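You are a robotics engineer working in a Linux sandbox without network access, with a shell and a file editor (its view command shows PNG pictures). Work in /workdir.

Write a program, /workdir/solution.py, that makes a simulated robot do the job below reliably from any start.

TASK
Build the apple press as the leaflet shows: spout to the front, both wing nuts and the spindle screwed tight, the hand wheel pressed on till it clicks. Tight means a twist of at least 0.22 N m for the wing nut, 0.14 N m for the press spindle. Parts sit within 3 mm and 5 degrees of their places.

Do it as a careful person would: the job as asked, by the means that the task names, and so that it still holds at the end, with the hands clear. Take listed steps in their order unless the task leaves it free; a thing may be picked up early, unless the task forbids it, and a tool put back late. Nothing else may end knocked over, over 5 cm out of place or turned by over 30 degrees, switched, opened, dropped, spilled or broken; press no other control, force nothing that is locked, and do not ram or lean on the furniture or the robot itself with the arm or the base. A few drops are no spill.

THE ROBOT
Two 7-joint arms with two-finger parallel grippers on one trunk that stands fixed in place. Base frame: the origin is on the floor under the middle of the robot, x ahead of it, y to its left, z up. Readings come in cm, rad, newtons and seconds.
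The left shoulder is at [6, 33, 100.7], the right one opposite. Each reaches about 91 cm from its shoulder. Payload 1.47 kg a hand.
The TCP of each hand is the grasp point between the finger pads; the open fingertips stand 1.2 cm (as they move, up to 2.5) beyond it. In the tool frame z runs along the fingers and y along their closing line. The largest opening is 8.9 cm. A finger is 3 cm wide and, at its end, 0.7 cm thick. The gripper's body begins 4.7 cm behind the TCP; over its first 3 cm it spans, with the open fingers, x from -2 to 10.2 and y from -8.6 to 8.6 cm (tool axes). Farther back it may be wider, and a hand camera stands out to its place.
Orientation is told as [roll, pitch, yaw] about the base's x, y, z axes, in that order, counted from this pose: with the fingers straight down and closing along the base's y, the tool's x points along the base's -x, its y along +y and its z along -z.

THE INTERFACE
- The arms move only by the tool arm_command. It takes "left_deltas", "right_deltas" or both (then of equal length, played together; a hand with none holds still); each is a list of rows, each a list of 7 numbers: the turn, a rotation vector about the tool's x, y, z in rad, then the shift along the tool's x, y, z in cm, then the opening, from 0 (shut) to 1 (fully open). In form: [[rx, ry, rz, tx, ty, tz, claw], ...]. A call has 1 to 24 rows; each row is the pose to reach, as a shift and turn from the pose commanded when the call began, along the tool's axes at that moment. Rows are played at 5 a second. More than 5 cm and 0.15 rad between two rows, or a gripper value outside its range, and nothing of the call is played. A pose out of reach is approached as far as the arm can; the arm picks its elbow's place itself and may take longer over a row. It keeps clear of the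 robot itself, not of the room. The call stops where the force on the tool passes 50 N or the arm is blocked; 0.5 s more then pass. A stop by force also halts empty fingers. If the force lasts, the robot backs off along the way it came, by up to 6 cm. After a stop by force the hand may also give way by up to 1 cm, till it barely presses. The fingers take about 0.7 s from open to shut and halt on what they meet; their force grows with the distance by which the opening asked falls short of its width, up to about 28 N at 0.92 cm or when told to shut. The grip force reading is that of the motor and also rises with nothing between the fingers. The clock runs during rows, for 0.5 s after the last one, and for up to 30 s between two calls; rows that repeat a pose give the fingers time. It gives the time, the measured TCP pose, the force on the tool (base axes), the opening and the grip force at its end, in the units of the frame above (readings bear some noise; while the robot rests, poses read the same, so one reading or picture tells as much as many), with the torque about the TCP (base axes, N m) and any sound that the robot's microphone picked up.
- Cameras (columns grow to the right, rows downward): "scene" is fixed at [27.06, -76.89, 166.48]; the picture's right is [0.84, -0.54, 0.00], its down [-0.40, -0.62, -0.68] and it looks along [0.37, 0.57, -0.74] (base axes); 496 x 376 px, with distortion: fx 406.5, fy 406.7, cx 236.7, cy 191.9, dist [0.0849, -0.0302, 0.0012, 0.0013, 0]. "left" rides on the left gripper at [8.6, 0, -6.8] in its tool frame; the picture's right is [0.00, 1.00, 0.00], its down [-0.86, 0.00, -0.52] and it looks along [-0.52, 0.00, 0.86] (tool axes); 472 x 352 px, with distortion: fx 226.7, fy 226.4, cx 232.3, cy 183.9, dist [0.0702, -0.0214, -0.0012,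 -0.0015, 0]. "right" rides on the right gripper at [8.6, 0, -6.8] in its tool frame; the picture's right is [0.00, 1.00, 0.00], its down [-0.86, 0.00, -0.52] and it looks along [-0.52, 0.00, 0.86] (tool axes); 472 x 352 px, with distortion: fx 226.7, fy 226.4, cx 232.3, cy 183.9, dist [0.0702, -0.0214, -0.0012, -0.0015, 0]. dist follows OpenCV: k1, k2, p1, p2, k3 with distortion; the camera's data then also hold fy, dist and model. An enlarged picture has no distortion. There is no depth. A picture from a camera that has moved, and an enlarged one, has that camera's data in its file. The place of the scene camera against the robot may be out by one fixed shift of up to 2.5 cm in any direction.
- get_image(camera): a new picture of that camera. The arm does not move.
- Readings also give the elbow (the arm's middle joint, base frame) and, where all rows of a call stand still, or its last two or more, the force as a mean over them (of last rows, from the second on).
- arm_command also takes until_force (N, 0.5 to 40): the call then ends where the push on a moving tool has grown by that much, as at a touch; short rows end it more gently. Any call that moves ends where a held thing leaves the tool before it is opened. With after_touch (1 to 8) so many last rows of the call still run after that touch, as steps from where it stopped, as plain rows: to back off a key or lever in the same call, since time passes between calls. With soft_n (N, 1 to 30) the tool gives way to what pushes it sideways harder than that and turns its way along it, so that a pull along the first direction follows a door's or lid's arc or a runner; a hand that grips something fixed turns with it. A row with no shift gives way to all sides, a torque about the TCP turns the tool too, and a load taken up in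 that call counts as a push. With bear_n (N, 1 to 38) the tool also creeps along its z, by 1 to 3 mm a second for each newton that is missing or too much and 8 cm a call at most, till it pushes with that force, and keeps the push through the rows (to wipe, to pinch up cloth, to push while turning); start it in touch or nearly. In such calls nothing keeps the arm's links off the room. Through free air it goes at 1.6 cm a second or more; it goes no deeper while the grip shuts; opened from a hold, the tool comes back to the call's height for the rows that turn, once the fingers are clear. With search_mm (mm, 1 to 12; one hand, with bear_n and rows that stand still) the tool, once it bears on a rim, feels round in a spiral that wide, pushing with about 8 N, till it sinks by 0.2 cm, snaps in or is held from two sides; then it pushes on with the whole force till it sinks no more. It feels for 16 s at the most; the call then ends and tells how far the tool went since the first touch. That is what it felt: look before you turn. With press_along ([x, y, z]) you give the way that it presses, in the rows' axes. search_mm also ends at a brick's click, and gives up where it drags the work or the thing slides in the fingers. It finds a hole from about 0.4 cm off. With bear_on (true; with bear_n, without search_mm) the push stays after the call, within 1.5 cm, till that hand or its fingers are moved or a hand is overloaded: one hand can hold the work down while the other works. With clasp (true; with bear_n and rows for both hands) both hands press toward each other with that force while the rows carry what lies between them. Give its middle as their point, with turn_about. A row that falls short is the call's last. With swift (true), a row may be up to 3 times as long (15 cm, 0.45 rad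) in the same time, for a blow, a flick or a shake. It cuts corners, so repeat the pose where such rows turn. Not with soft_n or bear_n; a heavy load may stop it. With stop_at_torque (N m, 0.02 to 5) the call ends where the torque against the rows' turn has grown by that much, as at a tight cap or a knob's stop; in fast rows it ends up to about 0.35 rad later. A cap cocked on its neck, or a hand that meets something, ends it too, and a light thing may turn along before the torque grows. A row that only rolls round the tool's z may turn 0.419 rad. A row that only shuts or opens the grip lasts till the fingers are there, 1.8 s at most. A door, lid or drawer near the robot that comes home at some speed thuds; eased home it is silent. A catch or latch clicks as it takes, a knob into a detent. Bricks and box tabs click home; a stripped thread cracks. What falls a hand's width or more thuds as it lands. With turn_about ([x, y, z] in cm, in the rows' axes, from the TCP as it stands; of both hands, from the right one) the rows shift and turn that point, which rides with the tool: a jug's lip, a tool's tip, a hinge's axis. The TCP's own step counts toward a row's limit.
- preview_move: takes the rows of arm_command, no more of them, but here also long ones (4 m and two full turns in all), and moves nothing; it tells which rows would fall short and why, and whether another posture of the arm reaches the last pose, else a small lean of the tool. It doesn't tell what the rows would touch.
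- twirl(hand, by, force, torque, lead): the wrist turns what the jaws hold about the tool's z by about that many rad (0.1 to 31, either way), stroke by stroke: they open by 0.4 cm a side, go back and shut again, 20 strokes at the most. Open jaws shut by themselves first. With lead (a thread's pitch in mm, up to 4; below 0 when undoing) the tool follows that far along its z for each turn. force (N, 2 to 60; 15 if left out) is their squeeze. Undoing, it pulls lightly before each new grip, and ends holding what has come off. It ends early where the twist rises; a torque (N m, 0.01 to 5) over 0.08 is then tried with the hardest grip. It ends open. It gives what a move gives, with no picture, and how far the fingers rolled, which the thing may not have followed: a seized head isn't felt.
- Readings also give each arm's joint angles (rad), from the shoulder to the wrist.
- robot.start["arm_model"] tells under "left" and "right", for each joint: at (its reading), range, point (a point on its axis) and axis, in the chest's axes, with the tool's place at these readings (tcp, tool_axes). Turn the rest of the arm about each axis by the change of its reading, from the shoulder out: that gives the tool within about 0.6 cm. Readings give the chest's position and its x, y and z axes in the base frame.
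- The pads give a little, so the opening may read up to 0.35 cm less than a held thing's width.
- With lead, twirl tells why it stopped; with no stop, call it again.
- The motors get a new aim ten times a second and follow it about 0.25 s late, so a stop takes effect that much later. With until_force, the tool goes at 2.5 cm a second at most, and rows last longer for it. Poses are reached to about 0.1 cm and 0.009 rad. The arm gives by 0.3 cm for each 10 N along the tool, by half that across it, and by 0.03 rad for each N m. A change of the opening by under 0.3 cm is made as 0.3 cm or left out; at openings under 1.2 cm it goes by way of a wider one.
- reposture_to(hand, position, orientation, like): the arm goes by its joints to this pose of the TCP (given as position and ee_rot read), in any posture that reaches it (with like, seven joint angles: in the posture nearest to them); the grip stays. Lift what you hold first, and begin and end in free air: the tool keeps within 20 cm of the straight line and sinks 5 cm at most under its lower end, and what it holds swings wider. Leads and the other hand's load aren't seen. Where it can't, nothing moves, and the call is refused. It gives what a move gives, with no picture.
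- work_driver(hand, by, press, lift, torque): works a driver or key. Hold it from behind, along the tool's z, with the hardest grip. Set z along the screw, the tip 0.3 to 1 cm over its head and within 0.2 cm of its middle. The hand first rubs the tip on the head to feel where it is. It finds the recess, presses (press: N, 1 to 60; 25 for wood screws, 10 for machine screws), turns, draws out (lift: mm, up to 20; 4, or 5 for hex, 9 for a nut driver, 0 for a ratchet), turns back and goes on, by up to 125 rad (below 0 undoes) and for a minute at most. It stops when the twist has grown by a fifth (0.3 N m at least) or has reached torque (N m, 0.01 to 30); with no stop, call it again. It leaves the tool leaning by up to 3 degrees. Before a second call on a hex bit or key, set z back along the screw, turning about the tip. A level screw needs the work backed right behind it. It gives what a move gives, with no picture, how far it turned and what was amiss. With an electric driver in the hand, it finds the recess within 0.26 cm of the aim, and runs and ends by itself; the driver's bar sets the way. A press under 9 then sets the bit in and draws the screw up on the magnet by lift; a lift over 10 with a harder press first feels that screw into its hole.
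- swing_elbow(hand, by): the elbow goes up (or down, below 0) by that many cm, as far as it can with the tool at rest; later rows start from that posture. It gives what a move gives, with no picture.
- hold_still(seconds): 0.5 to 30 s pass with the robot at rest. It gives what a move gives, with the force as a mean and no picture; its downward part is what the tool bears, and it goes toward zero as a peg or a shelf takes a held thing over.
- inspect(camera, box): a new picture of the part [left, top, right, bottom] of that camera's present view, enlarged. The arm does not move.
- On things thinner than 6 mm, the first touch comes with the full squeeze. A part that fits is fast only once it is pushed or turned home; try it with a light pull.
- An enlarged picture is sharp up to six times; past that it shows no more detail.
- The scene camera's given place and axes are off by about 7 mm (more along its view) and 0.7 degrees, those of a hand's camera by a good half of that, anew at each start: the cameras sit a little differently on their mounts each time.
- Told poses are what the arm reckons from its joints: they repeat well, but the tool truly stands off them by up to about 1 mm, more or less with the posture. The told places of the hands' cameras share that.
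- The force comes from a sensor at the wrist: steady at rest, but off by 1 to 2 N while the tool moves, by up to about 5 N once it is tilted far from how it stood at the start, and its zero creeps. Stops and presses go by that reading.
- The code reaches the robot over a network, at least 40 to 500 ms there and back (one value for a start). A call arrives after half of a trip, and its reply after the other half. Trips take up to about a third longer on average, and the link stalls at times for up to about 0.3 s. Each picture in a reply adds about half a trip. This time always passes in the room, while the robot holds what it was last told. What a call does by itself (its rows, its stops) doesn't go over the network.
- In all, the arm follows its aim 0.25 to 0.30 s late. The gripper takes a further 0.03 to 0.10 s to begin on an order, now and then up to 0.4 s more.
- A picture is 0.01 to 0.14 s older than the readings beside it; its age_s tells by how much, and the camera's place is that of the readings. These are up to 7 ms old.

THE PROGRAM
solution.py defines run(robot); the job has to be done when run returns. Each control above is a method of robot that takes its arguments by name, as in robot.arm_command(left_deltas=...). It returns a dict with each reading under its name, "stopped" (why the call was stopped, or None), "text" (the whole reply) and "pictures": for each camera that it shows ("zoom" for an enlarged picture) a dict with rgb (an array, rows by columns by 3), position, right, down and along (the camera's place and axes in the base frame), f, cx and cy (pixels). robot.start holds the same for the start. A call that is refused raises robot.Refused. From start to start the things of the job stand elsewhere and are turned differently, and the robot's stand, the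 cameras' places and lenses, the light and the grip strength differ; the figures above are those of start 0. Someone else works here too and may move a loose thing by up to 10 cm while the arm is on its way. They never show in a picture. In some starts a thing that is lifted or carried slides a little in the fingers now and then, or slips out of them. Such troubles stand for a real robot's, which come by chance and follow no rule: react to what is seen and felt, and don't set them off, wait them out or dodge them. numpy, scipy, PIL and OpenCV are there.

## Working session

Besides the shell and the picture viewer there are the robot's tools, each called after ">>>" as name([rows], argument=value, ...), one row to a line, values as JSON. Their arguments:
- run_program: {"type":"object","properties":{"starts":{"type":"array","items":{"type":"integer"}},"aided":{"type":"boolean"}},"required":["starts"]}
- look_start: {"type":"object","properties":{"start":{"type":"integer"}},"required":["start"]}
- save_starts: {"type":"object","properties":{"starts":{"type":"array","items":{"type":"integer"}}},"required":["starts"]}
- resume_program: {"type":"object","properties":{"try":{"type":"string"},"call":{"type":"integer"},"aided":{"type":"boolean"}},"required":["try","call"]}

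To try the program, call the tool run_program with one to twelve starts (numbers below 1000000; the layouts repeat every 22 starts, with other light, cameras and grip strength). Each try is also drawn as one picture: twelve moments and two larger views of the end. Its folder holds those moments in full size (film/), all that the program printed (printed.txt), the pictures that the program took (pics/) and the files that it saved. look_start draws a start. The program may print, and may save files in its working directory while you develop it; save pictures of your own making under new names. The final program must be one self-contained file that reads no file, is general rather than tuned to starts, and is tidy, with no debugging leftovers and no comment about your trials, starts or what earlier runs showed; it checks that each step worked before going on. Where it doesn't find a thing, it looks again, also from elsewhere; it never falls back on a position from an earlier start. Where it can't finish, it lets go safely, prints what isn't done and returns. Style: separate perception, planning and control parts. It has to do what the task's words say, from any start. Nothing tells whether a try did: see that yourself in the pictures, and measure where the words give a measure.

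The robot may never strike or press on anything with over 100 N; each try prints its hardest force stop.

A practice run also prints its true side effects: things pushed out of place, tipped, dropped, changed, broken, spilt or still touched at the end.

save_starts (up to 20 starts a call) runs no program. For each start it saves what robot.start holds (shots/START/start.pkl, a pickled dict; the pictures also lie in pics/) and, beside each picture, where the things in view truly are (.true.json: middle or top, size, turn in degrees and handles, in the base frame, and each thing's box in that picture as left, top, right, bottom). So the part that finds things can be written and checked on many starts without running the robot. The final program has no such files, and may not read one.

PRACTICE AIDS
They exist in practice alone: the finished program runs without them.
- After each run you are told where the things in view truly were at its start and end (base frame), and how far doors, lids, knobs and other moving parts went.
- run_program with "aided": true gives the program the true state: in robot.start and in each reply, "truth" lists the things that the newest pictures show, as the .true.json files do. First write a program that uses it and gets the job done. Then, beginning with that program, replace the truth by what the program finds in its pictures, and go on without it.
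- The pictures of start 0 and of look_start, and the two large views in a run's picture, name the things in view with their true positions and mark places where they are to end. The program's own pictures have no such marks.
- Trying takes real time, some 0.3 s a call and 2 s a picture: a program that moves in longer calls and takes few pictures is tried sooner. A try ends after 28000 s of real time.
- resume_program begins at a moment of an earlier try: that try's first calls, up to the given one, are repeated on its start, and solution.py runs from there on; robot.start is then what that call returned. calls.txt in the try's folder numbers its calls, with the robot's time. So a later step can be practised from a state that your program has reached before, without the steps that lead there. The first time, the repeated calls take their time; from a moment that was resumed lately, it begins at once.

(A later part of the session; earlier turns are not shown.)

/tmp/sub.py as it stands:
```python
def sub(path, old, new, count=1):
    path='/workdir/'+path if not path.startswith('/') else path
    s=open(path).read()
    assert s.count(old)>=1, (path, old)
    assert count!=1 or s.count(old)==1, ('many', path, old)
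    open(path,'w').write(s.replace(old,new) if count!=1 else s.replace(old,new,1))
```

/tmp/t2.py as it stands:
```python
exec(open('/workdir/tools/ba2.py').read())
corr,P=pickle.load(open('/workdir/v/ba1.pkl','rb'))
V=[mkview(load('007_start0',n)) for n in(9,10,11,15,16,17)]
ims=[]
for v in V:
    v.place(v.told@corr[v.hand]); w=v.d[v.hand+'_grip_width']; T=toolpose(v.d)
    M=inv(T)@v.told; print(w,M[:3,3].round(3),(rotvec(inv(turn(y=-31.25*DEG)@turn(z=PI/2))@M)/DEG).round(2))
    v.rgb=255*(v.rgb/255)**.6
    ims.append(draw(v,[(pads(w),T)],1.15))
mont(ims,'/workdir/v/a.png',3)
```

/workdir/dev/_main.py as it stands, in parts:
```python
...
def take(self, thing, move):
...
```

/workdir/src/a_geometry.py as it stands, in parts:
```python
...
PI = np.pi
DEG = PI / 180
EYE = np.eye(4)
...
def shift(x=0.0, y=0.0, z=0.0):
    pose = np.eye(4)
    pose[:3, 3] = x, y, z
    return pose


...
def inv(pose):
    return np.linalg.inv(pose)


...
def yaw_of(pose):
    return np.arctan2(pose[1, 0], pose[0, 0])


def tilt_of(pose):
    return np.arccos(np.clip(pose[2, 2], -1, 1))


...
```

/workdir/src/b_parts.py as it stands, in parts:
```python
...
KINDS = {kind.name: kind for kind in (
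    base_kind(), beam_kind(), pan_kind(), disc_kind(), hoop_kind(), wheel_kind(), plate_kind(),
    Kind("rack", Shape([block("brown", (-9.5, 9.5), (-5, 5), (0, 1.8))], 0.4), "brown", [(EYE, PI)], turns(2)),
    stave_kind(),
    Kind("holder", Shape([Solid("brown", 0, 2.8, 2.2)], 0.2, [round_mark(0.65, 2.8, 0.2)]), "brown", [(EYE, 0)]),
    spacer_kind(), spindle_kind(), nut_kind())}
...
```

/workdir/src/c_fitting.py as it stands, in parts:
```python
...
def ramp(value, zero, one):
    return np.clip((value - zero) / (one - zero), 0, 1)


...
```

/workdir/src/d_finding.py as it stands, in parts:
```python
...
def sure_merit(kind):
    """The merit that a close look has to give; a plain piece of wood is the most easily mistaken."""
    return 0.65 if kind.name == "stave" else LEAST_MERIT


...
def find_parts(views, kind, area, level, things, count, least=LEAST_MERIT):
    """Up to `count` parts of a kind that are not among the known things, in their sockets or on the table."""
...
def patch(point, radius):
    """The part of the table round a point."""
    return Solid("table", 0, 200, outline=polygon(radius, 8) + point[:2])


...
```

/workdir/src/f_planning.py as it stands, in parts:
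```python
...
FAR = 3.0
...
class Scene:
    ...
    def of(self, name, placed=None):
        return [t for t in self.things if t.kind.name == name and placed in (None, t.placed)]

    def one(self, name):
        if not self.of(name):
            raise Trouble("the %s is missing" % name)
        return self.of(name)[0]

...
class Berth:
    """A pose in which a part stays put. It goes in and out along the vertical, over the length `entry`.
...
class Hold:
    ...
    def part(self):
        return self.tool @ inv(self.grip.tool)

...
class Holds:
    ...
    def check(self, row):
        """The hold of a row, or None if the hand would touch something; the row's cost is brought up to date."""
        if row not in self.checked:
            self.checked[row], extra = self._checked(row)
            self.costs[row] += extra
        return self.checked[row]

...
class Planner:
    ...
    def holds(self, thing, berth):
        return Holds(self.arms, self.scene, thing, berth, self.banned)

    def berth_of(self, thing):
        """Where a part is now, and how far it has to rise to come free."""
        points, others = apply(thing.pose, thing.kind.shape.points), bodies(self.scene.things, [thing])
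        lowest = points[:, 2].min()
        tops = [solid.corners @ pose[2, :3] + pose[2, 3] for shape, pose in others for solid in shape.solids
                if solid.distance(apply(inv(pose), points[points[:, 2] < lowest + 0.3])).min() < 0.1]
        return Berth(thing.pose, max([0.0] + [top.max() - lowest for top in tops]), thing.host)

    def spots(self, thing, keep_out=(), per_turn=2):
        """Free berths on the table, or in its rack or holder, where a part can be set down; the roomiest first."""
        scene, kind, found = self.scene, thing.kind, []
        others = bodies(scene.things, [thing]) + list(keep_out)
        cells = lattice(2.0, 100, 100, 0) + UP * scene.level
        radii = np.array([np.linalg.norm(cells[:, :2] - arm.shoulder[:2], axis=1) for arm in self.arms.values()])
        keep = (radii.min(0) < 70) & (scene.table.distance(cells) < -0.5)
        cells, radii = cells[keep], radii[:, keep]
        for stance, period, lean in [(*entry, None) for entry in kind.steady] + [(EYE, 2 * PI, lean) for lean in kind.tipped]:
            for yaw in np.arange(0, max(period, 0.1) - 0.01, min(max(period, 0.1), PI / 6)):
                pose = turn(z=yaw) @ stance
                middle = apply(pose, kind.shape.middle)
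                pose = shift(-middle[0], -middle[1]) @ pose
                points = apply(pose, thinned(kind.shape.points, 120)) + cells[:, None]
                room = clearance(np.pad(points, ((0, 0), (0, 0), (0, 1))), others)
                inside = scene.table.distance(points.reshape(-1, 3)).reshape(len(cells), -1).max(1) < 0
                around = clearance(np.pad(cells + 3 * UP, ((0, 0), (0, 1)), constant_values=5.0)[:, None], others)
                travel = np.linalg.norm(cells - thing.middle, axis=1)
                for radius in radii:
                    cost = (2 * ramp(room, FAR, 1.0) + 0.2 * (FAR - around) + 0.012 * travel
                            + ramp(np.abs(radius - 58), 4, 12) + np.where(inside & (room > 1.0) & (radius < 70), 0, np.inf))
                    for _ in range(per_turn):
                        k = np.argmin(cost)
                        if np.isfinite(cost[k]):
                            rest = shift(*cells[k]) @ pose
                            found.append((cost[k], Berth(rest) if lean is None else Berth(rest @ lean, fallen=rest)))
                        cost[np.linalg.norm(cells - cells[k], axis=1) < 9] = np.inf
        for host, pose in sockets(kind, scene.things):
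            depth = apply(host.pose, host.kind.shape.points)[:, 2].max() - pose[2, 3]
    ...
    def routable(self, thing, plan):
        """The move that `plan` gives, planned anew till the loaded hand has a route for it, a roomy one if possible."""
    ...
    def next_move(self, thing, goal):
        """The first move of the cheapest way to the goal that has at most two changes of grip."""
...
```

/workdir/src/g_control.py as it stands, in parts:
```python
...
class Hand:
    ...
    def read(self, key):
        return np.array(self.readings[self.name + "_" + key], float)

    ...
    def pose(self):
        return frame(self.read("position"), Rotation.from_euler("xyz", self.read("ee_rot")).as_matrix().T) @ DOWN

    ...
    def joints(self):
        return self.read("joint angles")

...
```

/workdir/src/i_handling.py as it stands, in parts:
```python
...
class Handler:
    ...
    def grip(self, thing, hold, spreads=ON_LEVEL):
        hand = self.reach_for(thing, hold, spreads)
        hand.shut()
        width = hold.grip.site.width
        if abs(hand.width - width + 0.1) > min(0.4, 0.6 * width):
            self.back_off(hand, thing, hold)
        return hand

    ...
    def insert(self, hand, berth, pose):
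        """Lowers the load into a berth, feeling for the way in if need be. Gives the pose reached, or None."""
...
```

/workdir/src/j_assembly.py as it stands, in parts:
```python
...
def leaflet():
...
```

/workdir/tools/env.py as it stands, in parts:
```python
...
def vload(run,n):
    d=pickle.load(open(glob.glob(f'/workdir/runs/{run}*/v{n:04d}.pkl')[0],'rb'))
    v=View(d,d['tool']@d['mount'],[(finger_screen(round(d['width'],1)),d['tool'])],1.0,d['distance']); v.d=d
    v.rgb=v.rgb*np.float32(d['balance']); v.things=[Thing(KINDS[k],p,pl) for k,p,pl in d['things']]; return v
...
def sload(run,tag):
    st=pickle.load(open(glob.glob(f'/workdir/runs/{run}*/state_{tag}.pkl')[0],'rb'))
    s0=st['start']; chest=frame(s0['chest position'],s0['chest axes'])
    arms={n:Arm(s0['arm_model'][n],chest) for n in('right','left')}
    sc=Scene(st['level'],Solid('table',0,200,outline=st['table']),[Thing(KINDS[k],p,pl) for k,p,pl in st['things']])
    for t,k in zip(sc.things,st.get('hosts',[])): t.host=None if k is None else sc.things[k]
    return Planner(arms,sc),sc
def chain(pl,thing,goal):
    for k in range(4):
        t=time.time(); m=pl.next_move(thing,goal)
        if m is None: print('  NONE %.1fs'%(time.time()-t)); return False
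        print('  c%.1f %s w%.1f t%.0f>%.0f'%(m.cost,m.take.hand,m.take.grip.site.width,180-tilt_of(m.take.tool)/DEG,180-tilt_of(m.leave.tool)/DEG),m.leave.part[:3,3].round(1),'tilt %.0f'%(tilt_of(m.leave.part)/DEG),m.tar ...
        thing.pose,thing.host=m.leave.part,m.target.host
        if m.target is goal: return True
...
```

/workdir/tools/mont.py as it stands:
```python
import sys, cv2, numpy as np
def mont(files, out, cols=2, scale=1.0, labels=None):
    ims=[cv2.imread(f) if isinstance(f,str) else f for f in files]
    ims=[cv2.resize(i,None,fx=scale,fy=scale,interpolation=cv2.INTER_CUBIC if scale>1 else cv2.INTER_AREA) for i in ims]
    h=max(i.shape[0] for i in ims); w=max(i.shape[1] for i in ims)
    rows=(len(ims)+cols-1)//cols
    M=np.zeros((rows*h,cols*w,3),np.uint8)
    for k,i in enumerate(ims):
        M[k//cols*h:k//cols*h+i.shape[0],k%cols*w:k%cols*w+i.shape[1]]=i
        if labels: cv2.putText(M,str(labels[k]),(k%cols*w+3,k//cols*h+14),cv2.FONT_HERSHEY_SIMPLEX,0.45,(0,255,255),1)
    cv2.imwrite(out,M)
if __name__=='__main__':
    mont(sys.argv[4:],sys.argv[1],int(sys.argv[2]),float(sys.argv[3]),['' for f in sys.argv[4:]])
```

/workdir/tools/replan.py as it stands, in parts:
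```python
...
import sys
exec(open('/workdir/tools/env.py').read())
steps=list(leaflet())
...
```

```bash
cd /workdir; cat > tmp/n44.py <<'E'
exec(open('/workdir/tools/env.py').read())
pl,sc=sload('051_start44','first_wing_nut')
nut=sc.of('nut',False)[0]
old=nut.pose.copy()
base=sc.one('base')
st=[s for s in leaflet() if s.title=='second wing nut'][0]
goal=Berth(base.pose@shift(z=st.travel)@st.place,st.entry,base)
v=vload('051_start44',652)
k=KINDS['nut']
f=find_parts([v],k,patch(np.array([59.6,-35.85,74.9]),1.5),sc.level,v.things,1,sure_merit(k))
print(f[0].pose)
nut.pose=f[0].pose
ob=pl.obstructed
def obs(thing,m,roomy):
    t=time.time(); r=ob(thing,m,roomy)
    print('  c%.1f %s w%.1f t%.0f>%.0f'%(m.cost,m.take.hand,m.take.grip.site.width,180-tilt_of(m.take.tool)/DEG,180-tilt_of(m.leave.tool)/DEG),m.leave.part[:3,3].round(1),roomy,'OK' if r is None else 'take' if r is m.take else 'leave','%.1f'%(time.time()-t))
    return r
pl.obstructed=obs
t=time.time()
try: pl.routable(nut,lambda: pl.next_move(nut,goal))
except Trouble as e: print(e)
print(time.time()-t)
src=pl.holds(nut,pl.berth_of(nut))
print(len(src.costs))
ok=[]
for r in range(len(src.costs)):
    h=src.check(r)
    if h: ok.append((round(src.costs[r],1),h.hand,h.grip.site.width,round(180-tilt_of(h.tool)/DEG),h.tool[:3,2].round(2),h.tool[:3,0].round(2)))
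print(len(ok))
for o in sorted(ok,key=lambda o:o[0])[:30]: print(o)
E
python3 tmp/n44.py
```

```text
[[ -0.16    0.051  -0.986  60.708]
 [ -0.94    0.296   0.168 -36.036]
 [  0.301   0.954   0.     74.937]
 [  0.      0.      0.      1.   ]]
no way to move the nut
30.683459520339966
562
2
(np.float64(2.0), 'right', 4.4, 0, array([ 0.,  0., -1.]), array([ 0.99, -0.17,  0.  ]))
(np.float64(2.0), 'right', 4.4, 0, array([-0.,  0., -1.]), array([ 0.99, -0.17, -0.  ]))
```

```bash
cd /workdir; cat src/e_kinematics.py; cat >> tmp/n44.py <<'E'
print([ (r,src.tools[r][:3,0].round(2), src.joints[r].round(2)) for r in range(len(src.costs)) if src.grips[src.keys[r]%len(src.grips)].site.width==4.4 and src.tools[r][2,2]<-0.99])
print(pl.arms['right'].__dict__.keys())
E
sed -i 's/^try: pl.routable/try: 0 and pl.routable/' tmp/n44.py; python3 tmp/n44.py | tail -3
```

```text
# ======================================================================================
# Planning: the arm's kinematics
# ======================================================================================

def frame(position, axes):
    pose = shift(*position)
    pose[:3, :3] = Rotation.from_matrix(np.transpose(axes)).as_matrix()
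    return pose


def shifted(poses, offsets):
    """Poses moved by offsets in the base frame; both broadcast."""
    shape = np.broadcast_shapes(poses.shape[:-2], np.shape(offsets)[:-1])
    moved = np.broadcast_to(poses, shape + (4, 4)).copy()
    moved[..., :3, 3] += offsets
    return moved


def carried(poses, balls):
    """Balls (x, y, z, radius) that are given in the tool frame, for each of many tool poses."""
    centres = balls[:, :3] @ poses[..., :3, :3].swapaxes(-1, -2) + poses[..., None, :3, 3]
    return np.concatenate([centres, np.broadcast_to(balls[:, 3:], centres.shape[:-1] + (1,))], -1)


class Arm:
    """Forward and inverse kinematics of one arm, for many postures at once."""

    STRAIGHT_ELBOW, FOLDED_ELBOW = 0.5, 2.43
    KEEP_NEAR_ZERO = np.array([0, 0, 0.6, 0, 0.15, 0, 0])

    def __init__(self, model, chest):
        self.rest = np.array(model["at"])
        self.low, self.high = (np.array(model["range"]) + (0.1, -0.1)).T
        self.low[3], self.high[3], self.high[5] = self.STRAIGHT_ELBOW, self.FOLDED_ELBOW, 2.3
        self.points, self.axes = apply(chest, model["point"]), unit(model["axis"]) @ chest[:3, :3].T
        self.tool = chest @ frame(model["tcp"], model["tool_axes"])
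        self.shoulder = self.points[0]
        self.crosses = np.array([np.cross(np.eye(3), axis) for axis in self.axes])

    def chain(self, joints):
        """Per posture: the tool's pose, a point on each joint's axis and the direction of that axis."""
        count = len(joints)
        rotation, offset = np.tile(np.eye(3), (count, 1, 1)), np.zeros((count, 3))
        points, axes = np.empty((count, 7, 3)), np.empty((count, 7, 3))
        for k, cross in enumerate(self.crosses):
            points[:, k], axes[:, k] = rotation @ self.points[k] + offset, rotation @ self.axes[k]
            angle = (joints[:, k] - self.rest[k])[:, None, None]
            rotation = rotation @ (np.eye(3) + np.sin(angle) * cross + (1 - np.cos(angle)) * (cross @ cross))
            offset = points[:, k] - rotation @ self.points[k]
        tools = np.tile(EYE, (count, 1, 1))
        tools[:, :3, :3], tools[:, :3, 3] = rotation @ self.tool[:3, :3], rotation @ self.tool[:3, 3] + offset
        return tools, points, axes

    def seeds(self, poses):
        wrists = poses[:, :3, 3] - 25 * poses[:, :3, 2] - self.shoulder
        bearing = np.arctan2(wrists[:, 1], wrists[:, 0])
        outward = np.cos(bearing) * poses[:, 0, 2] + np.sin(bearing) * poses[:, 1, 2]
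        joints = np.tile([0, 0.3, 0, 1.7, 0, 0, 0.0], (len(poses), 1))
        joints[:, 0], joints[:, 5] = bearing * self.axes[0, 2], 1.4 - np.arctan2(outward, -poses[:, 2, 2])
        tools, _, axes = self.chain(joints)
        have, want = tools[:, :3, 0], poses[:, :3, 0]
        joints[:, 6] = np.arctan2((np.cross(have, want) * axes[:, 6]).sum(1), (have * want).sum(1))
        return joints

    def solve(self, poses, seeds=None):
        """Postures for tool poses, with the elbow up, and which of them are good. Given seeds, it stays near them."""
        poses = poses.reshape(-1, 4, 4)
        fresh = seeds is None
        joints = self.seeds(poses) if fresh else np.array(np.broadcast_to(seeds, (len(poses), 7)))
        miss = np.full(len(poses), np.inf)
        active = np.flatnonzero(np.linalg.norm(poses[:, :3, 3] - 24.7 * poses[:, :3, 2] - self.shoulder, axis=1) < 73)
        for round_ in range(24 if fresh else 12):
            if not len(active):
                break
            tools, points, axes = self.chain(joints[active])
            turned = poses[active, :3, :3] @ tools[:, :3, :3].swapaxes(1, 2)
            error = np.hstack([(poses[active, :3, 3] - tools[:, :3, 3]) / 30, Rotation.from_matrix(turned).as_rotvec()])
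            miss[active] = np.linalg.norm(error, axis=1)
            jacobian = np.concatenate([np.cross(axes, tools[:, None, :3, 3] - points) / 30, axes], 2)
            bias = -self.KEEP_NEAR_ZERO * joints[active] * (fresh and round_ < 14)
            error -= (bias[:, None] @ jacobian)[:, 0]
            step = bias + (jacobian @ np.linalg.solve(jacobian.swapaxes(1, 2) @ jacobian + 4e-4 * np.eye(6), error[..., None]))[..., 0]
            largest = np.abs(step).max(1)
            joints[active] += step * np.minimum(1, 0.45 / (largest + 1e-9))[:, None]
            joints[active, 3] = np.minimum(joints[active, 3], self.FOLDED_ELBOW + 0.1)
            active = active[(largest > 0.01) | (miss[active] > 1e-3)]
        if fresh:
            joints[:, 6] = wrap(joints[:, 6])
        return joints, (miss < 4e-3) & (joints > self.low).all(1) & (joints < self.high).all(1)

    def strain(self, joints):
        """How awkward postures are: cramped, twisted, or near a limit or the wrist's dead point."""
        size = np.abs(joints)
        return (1.5 * ramp(size[:, 3], 2.1, self.FOLDED_ELBOW) + 1.2 * ramp(size[:, 6], 2.3, 3.0) + 0.05 * size[:, 6]
                + 0.6 * size[:, 2] + 0.3 * size[:, 4] + 0.5 * ramp(size[:, 5], 0.25, 0.0))

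    def forearm(self, joints):
        """Balls that cover the forearm and the wrist."""
        _, points, axes = self.chain(joints)
        wrist = points[:, 5]
        back = axes[:, 4] * np.sign(((points[:, 3] - wrist) * axes[:, 4]).sum(1, keepdims=True))
        centres = [wrist + length * back for length in (12, 18, 24)]
        for side in (-axes[:, 5], axes[:, 5]):
            centres += [wrist + 3.5 * side, wrist + 6 * back + 2.5 * side, (wrist + points[:, 6]) / 2 + side]
        return np.pad(np.stack(centres, 1), ((0, 0), (0, 0), (0, 1)), constant_values=6.0)
(np.float64(2.0), 'right', 4.4, 0, array([-0.,  0., -1.]), array([ 0.99, -0.17, -0.  ]))
[(230, array([ 0.99, -0.17,  0.  ]), array([-0.05,  0.49,  0.  ,  2.02, -0.  ,  0.64,  0.12])), (463, array([ 0.99, -0.17, -0.  ]), array([-0.05,  0.49,  0.  ,  2.02, -0.  ,  0.64,  0.12]))]
dict_keys(['rest', 'low', 'high', 'points', 'axes', 'tool', 'shoulder', 'crosses'])
```

```bash
cd /workdir; cat tools/sub.py; python3 - <<'E'
import sys; sys.path.insert(0,'/workdir/tools')
from sub import sub
p='/workdir/src/f_planning.py'
sub(p,'''    def spots(self, thing, keep_out=(), per_turn=2):
''','''    def stances_for(self, thing):
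        """The ways to set a part down, as (stance, range of yaws, lean, price); it may always lie as it does now."""
        kind, height = thing.kind, (shift(z=-self.scene.level) @ thing.pose)[2]
        ways = [(stance, period, None, 0.0) for stance, period in kind.steady]
        ways += [(stance, period, None, 2.5) for stance, period in kind.stances[len(kind.steady):]
                 if any(np.allclose((stance @ twin)[2], height, atol=0.15) for twin in kind.twins)]
        return ways + [(EYE, 2 * PI, lean, 0.0) for lean in kind.tipped]

    def spots(self, thing, keep_out=(), per_turn=2):
''')
sub(p,'''        for stance, period, lean in [(*entry, None) for entry in kind.steady] + [(EYE, 2 * PI, lean) for lean in kind.tipped]:
''','''        for stance, period, lean, price in self.stances_for(thing):
''')
sub(p,'''                    cost = (2 * ramp(room, FAR, 1.0) + 0.2 * (FAR - around) + 0.012 * travel
''','''                    cost = (price + 2 * ramp(room, FAR, 1.0) + 0.2 * (FAR - around) + 0.012 * travel
''')
E
cat > tmp/n44.py <<'E'
exec(open('/workdir/tools/env.py').read())
pl,sc=sload('051_start44','first_wing_nut')
nut=sc.of('nut',False)[0]
base=sc.one('base')
st=[s for s in leaflet() if s.title=='second wing nut'][0]
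goal=Berth(base.pose@shift(z=st.travel)@st.place,st.entry,base)
v=vload('051_start44',652)
k=KINDS['nut']
f=find_parts([v],k,patch(np.array([59.6,-35.85,74.9]),1.5),sc.level,v.things,1,sure_merit(k))
nut.pose=f[0].pose
for n in range(4):
    t=time.time()
    m=pl.routable(nut,lambda: pl.next_move(nut,goal))
    print('  c%.1f %s w%.1f t%.0f>%.0f'%(m.cost,m.take.hand,m.take.grip.site.width,180-tilt_of(m.take.tool)/DEG,180-tilt_of(m.leave.tool)/DEG),m.leave.part[:3,3].round(1),round(yaw_of(m.leave.part)/DEG),round(tilt_of(m.leave.part)/DEG),time.time()-t)
    if m.target is goal: break
    nut.pose=m.leave.part@inv(m.target.pose)@m.target.rest
E
python3 tmp/n44.py
```

```text
def sub(path, old, new, count=1):
    path='/workdir/'+path if not path.startswith('/') else path
    s=open(path).read()
    assert s.count(old)>=1, (path, old)
    assert count!=1 or s.count(old)==1, ('many', path, old)
    open(path,'w').write(s.replace(old,new) if count!=1 else s.replace(old,new,1))
  c4.1 right w4.4 t0>0 [ 54.6 -57.   74.9] 150 90 28.206907749176025
  c7.1 right w4.4 t0>60 [ 54.  -57.9  74.5] 0 32 5.587467432022095
  c0.1 right w4.5 t0>0 [62.7 -2.  90.7] 104 0 1.4266505241394043
```

```bash
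cd /workdir; W=200 ./lg 051_start49 | grep -n "compare\|nudge\|TROUBLE\|=====\|fit_part" | cut -c1-260; cat runs/051_start49/printed.txt | tail -8
```

```text
27:[96] ===== base within reach cpu 57
42:[157] ===== juice pan cpu 64
55:[184] fit_part misfit [-0.243 -0.231 0.] [0. 0. 0.08]
57:[193] compare pan [0.33 -0.21] y0.4 true 
59:[202] nudge pan right w0.5
61:[205] compare pan [0.23 -0.05] y-1.5 true 
63:[214] nudge pan right w0.5
65:[217] compare pan [-0.01 0.] y-0.4 true 
67:[217] ===== basket disc cpu 73
76:[235] fit_part misfit [0.079 0.048 0.] [-0. 0. -0.46]
78:[238] compare pan [-0.02 0.03] y-2.5 true ; disc [-0.07 0.11] y-0.9 true 
80:[251] nudge pan left w1.2
82:[255] compare pan [0.03 -0.03] y-0.7 true ; disc [-0.02 0.05] y1.0 true 
84:[255] ===== stave 1 cpu 80
93:[277] fit_part misfit [-0.049 -0.065 0.] [-0. 0. 0.08]
95:[277] ===== stave 2 cpu 85
104:[295] fit_part misfit [0.008 -0.033 0.] [0. 0. 0.11]
106:[295] ===== stave 3 cpu 90
115:[315] fit_part misfit [0.009 0.029 0.] [0. -0. 0.16]
117:[315] ===== stave 4 cpu 96
126:[336] fit_part misfit [0.056 0.104 0.] [0. -0. -0.2]
128:[336] ===== stave 5 cpu 102
137:[354] fit_part misfit [-0.007 0.039 0.] [0. 0. -0.17]
139:[354] ===== stave 6 cpu 107
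148:[376] fit_part misfit [0.056 0.051 0.] [-0. 0. 0.3]
150:[376] ===== stave 7 cpu 116
159:[400] fit_part misfit [0.004 -0.014 0.] [0. -0. -0.14]
161:[400] ===== stave 8 cpu 124
170:[419] fit_part misfit [-0.006 0.021 0.] [-0. 0. 0.01]
172:[422] compare pan [0.03 -0.03] y0.5 true ; disc [-0.05 -0.03] y1.4 true 
174:[422] ===== basket hoop cpu 129
183:[444] fit_part misfit [-0.044 0.054 0.] [-0. 0. 0.24]
185:[446] compare pan [0.01 -0.04] y0.7 true ; disc [0.03 0.01] y1.5 true ; hoop [-0.04 -0.03] y1.8 true 
187:[446] ===== pressing plate cpu 138
196:[470] fit_part misfit [-0.023 0.026 0.] [-0. -0. -0.]
198:[473] compare pan [0.02 -0.05] y0.5 true ; disc [0.03 0.02] y1.2 true ; hoop [-0.02 -0.04] y1.7 true ; plate [0.01 0.02] y0.0 true 
200:[473] ===== first spacer cpu 149
209:[496] fit_part misfit [0.125 -0.004 0.] [-0. 0. -0.01]
211:[496] ===== second spacer cpu 154
220:[516] fit_part misfit [0.037 -0.015 0.] [0. 0. 0.]
222:[516] ===== cross beam cpu 159
231:[540] fit_part misfit [-0.003 0. 0.] [0. -0. -0.24]
233:[540] ===== first wing nut cpu 161
242:[563] TROUBLE Trouble('the nut sits askew') ['work_on:2870', 'work_on:2673', 'g:2855', 'fit_part:2650']
243:[563] ===== first wing nut cpu 170
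256:[588] fit_part misfit [-0.194 0.021 0.] [0. 0. -0.06]
268:[613] ===== second wing nut cpu 174
288:[655] fit_part misfit [-0.132 -0.022 -0.] [0. 0. -0.06]
302:[683] ===== spindle cpu 186
311:[702] fit_part misfit [-0.016 -0.008 0.] [-0. 0. -0.04]
323:[728] ===== hand wheel cpu 192
332:[747] fit_part misfit [-0.016 0.043 0.] [0. 0. -0.19]
338:[755] compare pan [0.02 -0.05] y0.5 true ; disc [0.03 0.02] y1.2 true ; hoop [-0.06 -0.03] y1.7 true ; plate [-0.04 0.11] y-0.0 true 
340:[768] nudge hoop left w1.6
342:[776] compare pan [0.01 -0.04] y0.5 true ; disc [0.03 0.03] y1.3 true ; hoop [0.05 0.16] y-1.5 true ; plate [-0.02 0.08] y-0.0 true 
344:[784] nudge hoop right w1.6
346:[787] compare pan [0.01 -0.04] y0.5 true ; disc [0.03 0.03] y1.3 true ; hoop [-0.06 -0.12] y2.4 true ; plate [-0.03 0.08] y-0.0 true 
348:[799] nudge hoop left w1.6
350:[806] compare pan [0.01 -0.04] y0.5 true ; disc [0.02 0.03] y1.3 true ; hoop [0.03 0.15] y0.7 true ; plate [-0.02 0.08] y0.0 true 
352:[818] nudge hoop left w1.6
354:[824] compare pan [0.02 -0.04] y0.5 true ; disc [0.03 0.03] y1.2 true ; hoop [0.06 0.15] y-0.2 true ; plate [-0.01 0.08] y-0.0 true 
356:[836] nudge hoop left w1.6
358:[843] compare pan [0.01 -0.03] y0.5 true ; disc [0.02 0.04] y1.3 true ; hoop [0.06 0.18] y1.6 true ; plate [-0.02 0.08] y-0.0 true 
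360:[855] nudge hoop left w1.6
first wing nut: the nut sits askew
undone [] cpu 214
```

```bash
cd /workdir; cat dev/hooks.py | head -150; cat dev/t2.py
```

```text
# ---- development hooks ----
import pickle, time, base64, zlib
np.set_printoptions(suppress=True, linewidth=220, precision=3)
class Dev:
    calls = 0; n = 0; truth = {}; keep = True; log = None; full = None
def say(*a):
    t = ' '.join(str(x) for x in a)
    if Dev.log is None: Dev.log = open('log.txt', 'w')
    Dev.log.write('[%d] %s\n' % (Dev.calls, t)); Dev.log.flush()
class Spy:
    def __init__(s, robot): s._r = robot; s.start = robot.start; s.Refused = robot.Refused; s.note(robot.start)
    def note(s, reply):
        if reply.get('truth'): Dev.truth = reply['truth']
    def __getattr__(s, name):
        f = getattr(s._r, name)
        def g(**k):
            Dev.calls += 1
            try: r = f(**k)
            except s._r.Refused as e:
                say('REFUSED', name, e); raise
            s.note(r)
            h = k.get('hand') or ('left' if 'left_deltas' in k else 'right' if 'right_deltas' in k else None)
            if h:
                if Dev.full is None: Dev.full = open('full.txt', 'w')
                rows = k.get(h + '_deltas')
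                Dev.full.write('[%d] t%.1f %s %s %s -> %s %s w%s F%s T%s g%s\n' % (Dev.calls, r['t'], h[0], name[:4], ('n%d %s' % (len(rows), np.round(rows[-1], 3))) if rows else '', r[h + '_position'], r[h + '_ee_rot'], r[h + '_grip_width'], r[h + '_ft_force'], r[h + '_ft_torque'], r[h + '_gripper_force'])); Dev.full.flush()
            lines = [l for l in r.get('text', '').split('\n') if l and not l.startswith(('left_', 'right_', 'chest', 't:', 'truth')) and 'joints allow a turn' not in l and 'times; it has an f' not in l]
            if lines:
                say(name, {a: b for a, b in k.items() if 'deltas' not in a and a not in ('position', 'orientation', 'like')}, '->', ' | '.join(lines).replace("the force on the tool changed by as much as was asked; the commanded pose now lies on the row's line, as far along as the tool got", 'TOUCH')[:420])
            return r
        return g
def true_poses(name):
    out = []
    for t in Dev.truth or []:
        if t['name'].split()[-1] == name:
            P = shift(*t['centre'][:2], t['foot_top_z'][0]) @ turn(z=t['yaw'] * DEG)
            out.append((P @ shift(0, 1.6) if name == 'pan' else P, t))
    return out
def vs_truth(thing, pose=None):
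    pose = thing.pose if pose is None else pose
    T = true_poses(thing.kind.name)
    if not T: return ''
    mid = apply(pose, thing.kind.shape.middle)
    if thing.kind.name == 'pan': mid = apply(pose, (0, -1.6, 1.2))
    P, t = min(T, key=lambda e: np.linalg.norm(np.array(e[1]['centre']) - mid))
    per = {'disc': 45, 'wheel': 72, 'pan': 360, 'base': 360}.get(thing.kind.name, 180)
    return 'err %s yaw %.1f (true tilt %s)' % (np.round(mid - t['centre'], 2), wrap(yaw_of(pose) / DEG - t['yaw'], per), t.get('tilt'))
def ps(p): return '%s y%.1f t%.1f' % (np.round(p[:3, 3], 2), yaw_of(p) / DEG, tilt_of(p) / DEG)
def dp(a, b):
    return '%s %s' % (np.round(b[:3, 3] - a[:3, 3], 3), np.round(rotvec(b @ inv(a)) / DEG, 2))
def overlay(view, items, tag):
    if not Dev.keep: return
    im = cv2.resize(np.clip(view.rgb[:, :, ::-1], 0, 255).astype('u1'), None, fx=1, fy=1)
    for sh, po in items:
        P, _ = view.contour(sh, po, [o for o in items if o[1] is not po])
        for x, y in view.project(P): cv2.circle(im, (int(round(x * 16)), int(round(y * 16))), 8, (0, 255, 0), -1, cv2.LINE_AA, 4)
    cv2.putText(im, '%d %s' % (Dev.calls, tag), (3, 14), cv2.FONT_HERSHEY_SIMPLEX, 0.5, (0, 255, 255), 1)
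    cv2.imwrite('o%04d_%s.jpg' % (Dev.calls, tag), im, [cv2.IMWRITE_JPEG_QUALITY, 88])
_look = Hand.look
def look(self, *a, **k):
    v = Dev.view = _look(self, *a, **k)
    if Dev.keep:
        pickle.dump(dict(rgb=np.clip(v.rgb / np.float32(self.balance) + .5, 0, 255).astype('u1'), f=v.f, cx=v.centre[0], cy=v.centre[1], tool=self.pose, mount=self.mount, balance=self.balance, width=self.width, distance=v.scale * v.f,
                         things=[(t.kind.name, t.pose, t.placed) for t in Dev.scene.things], truth=Dev.truth), open('v%04d.pkl' % Dev.calls, 'wb'))
    return v
Hand.look = look
_refit = Lookout.refit
def refit(self, hand, thing, *a, **k):
    v, f = _refit(self, hand, thing, *a, **k)
    say('refit', thing.kind.name, 'sup %.2f n%d' % (f.support, f.count), dp(thing.pose, f.pose), vs_truth(thing, f.pose))
    overlay(v, [(thing.kind.shape, f.pose)] + bodies(self.scene.things, [thing]), 'fit_' + thing.kind.name)
    return v, f
Lookout.refit = refit
_cg = Lookout.check_grasp
def check_grasp(self, hand, *a, **k):
    g = hand.grasp; f = _cg(self, hand, *a, **k)
    say('grasp', hand.load.kind.name, 'sup %.2f n%d' % (f.support, f.count), 'tool-frame', dp(g, hand.grasp), 'w', hand.width, vs_truth(hand.load))
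    overlay(Dev.view, bodies(self.scene.things), 'held_' + hand.load.kind.name)
    return f
Lookout.check_grasp = check_grasp
_tr = Mover._travel
def _travel(self, hand, goal, joints, *a):
    c = Dev.calls; _tr(self, hand, goal, joints, *a)
    say('travel', hand.name, np.round(goal[:3, 3], 1), 'calls', Dev.calls - c, 'miss', dp(goal, hand.pose), 'dq %.2f' % np.abs(hand.joints - joints).max())
Mover._travel = _travel
def snapshot(mover, tag):
    sc = mover.scene
    st = dict(level=sc.level, table=sc.table.outline, things=[(t.kind.name, t.pose, t.placed) for t in sc.things], hosts=[sc.things.index(t.host) if t.host in sc.things else None for t in sc.things], calls=Dev.calls,
              hands={n: (h.mount, h.balance, h.claw) for n, h in mover.hands.items()}, start={k: v for k, v in Dev.start.items() if k in ('arm_model', 'chest position', 'chest axes')},
              lens={n: h.lens for n, h in mover.hands.items()}, readings={k: v for k, v in mover.readings.items() if k.startswith(('left_', 'right_'))})
    pickle.dump(st, open('state_%s.pkl' % tag, 'wb')); say('SNAPSHOT', tag)
STATE = None
def prepare(robot):
    robot = Spy(robot)
    st = pickle.loads(zlib.decompress(base64.b64decode(STATE))) if STATE else None
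    if st:
        robot.start = {**st['readings'], **robot.start, **st['start'], 'pictures': {n: {**l, 'rgb': np.zeros((352, 472, 3))} for n, l in st['lens'].items()}}
        Dev.calls = st['calls']
    Dev.start = robot.start
    return robot, st
def restore(mover, st):
    Dev.scene = sc = mover.scene
    if st:
        sc.level, sc.table = st['level'], Solid('table', 0, 200, outline=st['table'])
        sc.things += [Thing(KINDS[k], shift(*p[:3, 3]) @ turn(*rotvec(p)), pl) for k, p, pl in st['things']]
        for t, k in zip(sc.things, st.get('hosts', [])): t.host = None if k is None else sc.things[k]
        for n, h in mover.hands.items(): h.mount, h.balance, h.claw = st['hands'][n]

_pt = Hand.pass_through
def pass_through(self, poses, **k):
    q = self.joints
    try: _pt(self, poses, **k)
    except Trouble:
        say('NOT ARRIVED', self.name, ps(self.pose), dp(self.pose, poses[-1]), 'q0', q, 'q', self.joints, 'ik', self.arm.solve(poses[-1])); raise
Hand.pass_through = pass_through
def wrapped(cls, name, note):
    f = getattr(cls, name)
    def g(self, *a, **k):
        r = f(self, *a, **k); t = note(self, r, *a, **k)
        if t: say(name, t)
        return r
    setattr(cls, name, g)
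def ft(h): return '%s %s' % (h.read("ft_force"), h.read("ft_torque"))
wrapped(Handler, 'lower', lambda s, r, hand, pose, entry: '%s proud %.2f %s %s %s' % (hand.load.kind.name, r, dp(pose, hand.load.pose), ft(hand), vs_truth(hand.load)))
wrapped(Hand, 'seek', lambda s, r, *a: ps(s.load.pose) + ft(s))
wrapped(Lookout, 'sight', lambda s, r, hand, thing, *a, **k: None if r else 'NOT SEEN ' + thing.kind.name)
wrapped(Lookout, 'study', lambda s, r, thing: '%s %s %s' % (thing.kind.name, r, ps(s.scene.things[-1].pose if r else thing.pose)))
wrapped(Lookout, 'look_near', lambda s, r, kind, *a: '%s lacks %d' % (kind.name, s.scene.lacks(kind)))
wrapped(Planner, 'routable', lambda s, m, thing, plan: '%s c%.1f %s w%.1f t%.0f>%.0f %s -> %s %s' % (thing.kind.name, m.cost, m.take.hand, m.take.grip.site.width, 180 - tilt_of(m.take.tool) / DEG, 180 - tilt_of(m.leave.tool) / DEG, ps(m.take.part), ps(m.leave.part), m.target.host and m.target.host.kind.name))
wrapped(Assembly, 'fit_part', lambda s, t, step: 'misfit ' + dp(t.host.pose @ shift(z=step.travel) @ step.place, t.pose))
_work = Assembly.work_on
def work_on(self, step):
    say('=====', step.title, 'cpu %.0f' % time.process_time())
    try: _work(self, step)
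    except Trouble as e:
        import traceback; say('TROUBLE', repr(e), [f.name + ':%d' % f.lineno for f in traceback.extract_tb(e.__traceback__)][-4:])
        Dev.troubles += 1
        if Dev.troubles > MAX_TROUBLES: raise SystemExit
        raise
    snapshot(self.mover, step.title.replace(' ', '_'))
    if step.title.replace(' ', '_') == LAST: raise SystemExit
Assembly.work_on = work_on
Dev.troubles, MAX_TROUBLES, FIRST, LAST = 0, 6, None, None
def rel(base, t):
    p = true_place(t, Dev.scene); return '%s %s y%.1f' % (t.kind.name, np.round((inv(base.pose) @ t.pose)[:2, 3], 2), yaw_of(inv(p) @ t.pose) / DEG)
def true_rel(t):
    B, T = true_poses('base'), true_poses(t.kind.name)
    return np.round((inv(B[0][0]) @ T[0][0])[:2, 3], 2) if B and T else ''
def run(robot):
    robot, st = prepare(robot)
    A = Assembly(robot); m = A.mover; restore(m, st)
    try:
        if not st:
            m.unfold(); A.lookout.get_bearings(); snapshot(m, 'found')
            for t in A.scene.things: say('have', t.kind.name, ps(t.pose), vs_truth(t))
        taken = []
        for step in A.steps:
            placed = [t for t in A.scene.of(step.part, True) if t not in taken]
            if not placed: break
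            goal = A.scene.one(step.host).pose @ step.place if step.host else placed[0].pose
            t = min(placed, key=lambda t: gap(t.pose, goal)[0]); taken.append(t)
            A.fitted[step] = A.finished[step] = t; t.host = A.scene.one(step.host) if step.host else None
        A.go_on(); A.withdraw()
    except (Trouble, SystemExit) as e:
        import traceback; say('END', repr(e), [f.name + ':%d' % f.lineno for f in traceback.extract_tb(e.__traceback__)][-4:])
    print('undone', [s.title for s in A.undone()][:1], 'cpu %.0f' % time.process_time())
```

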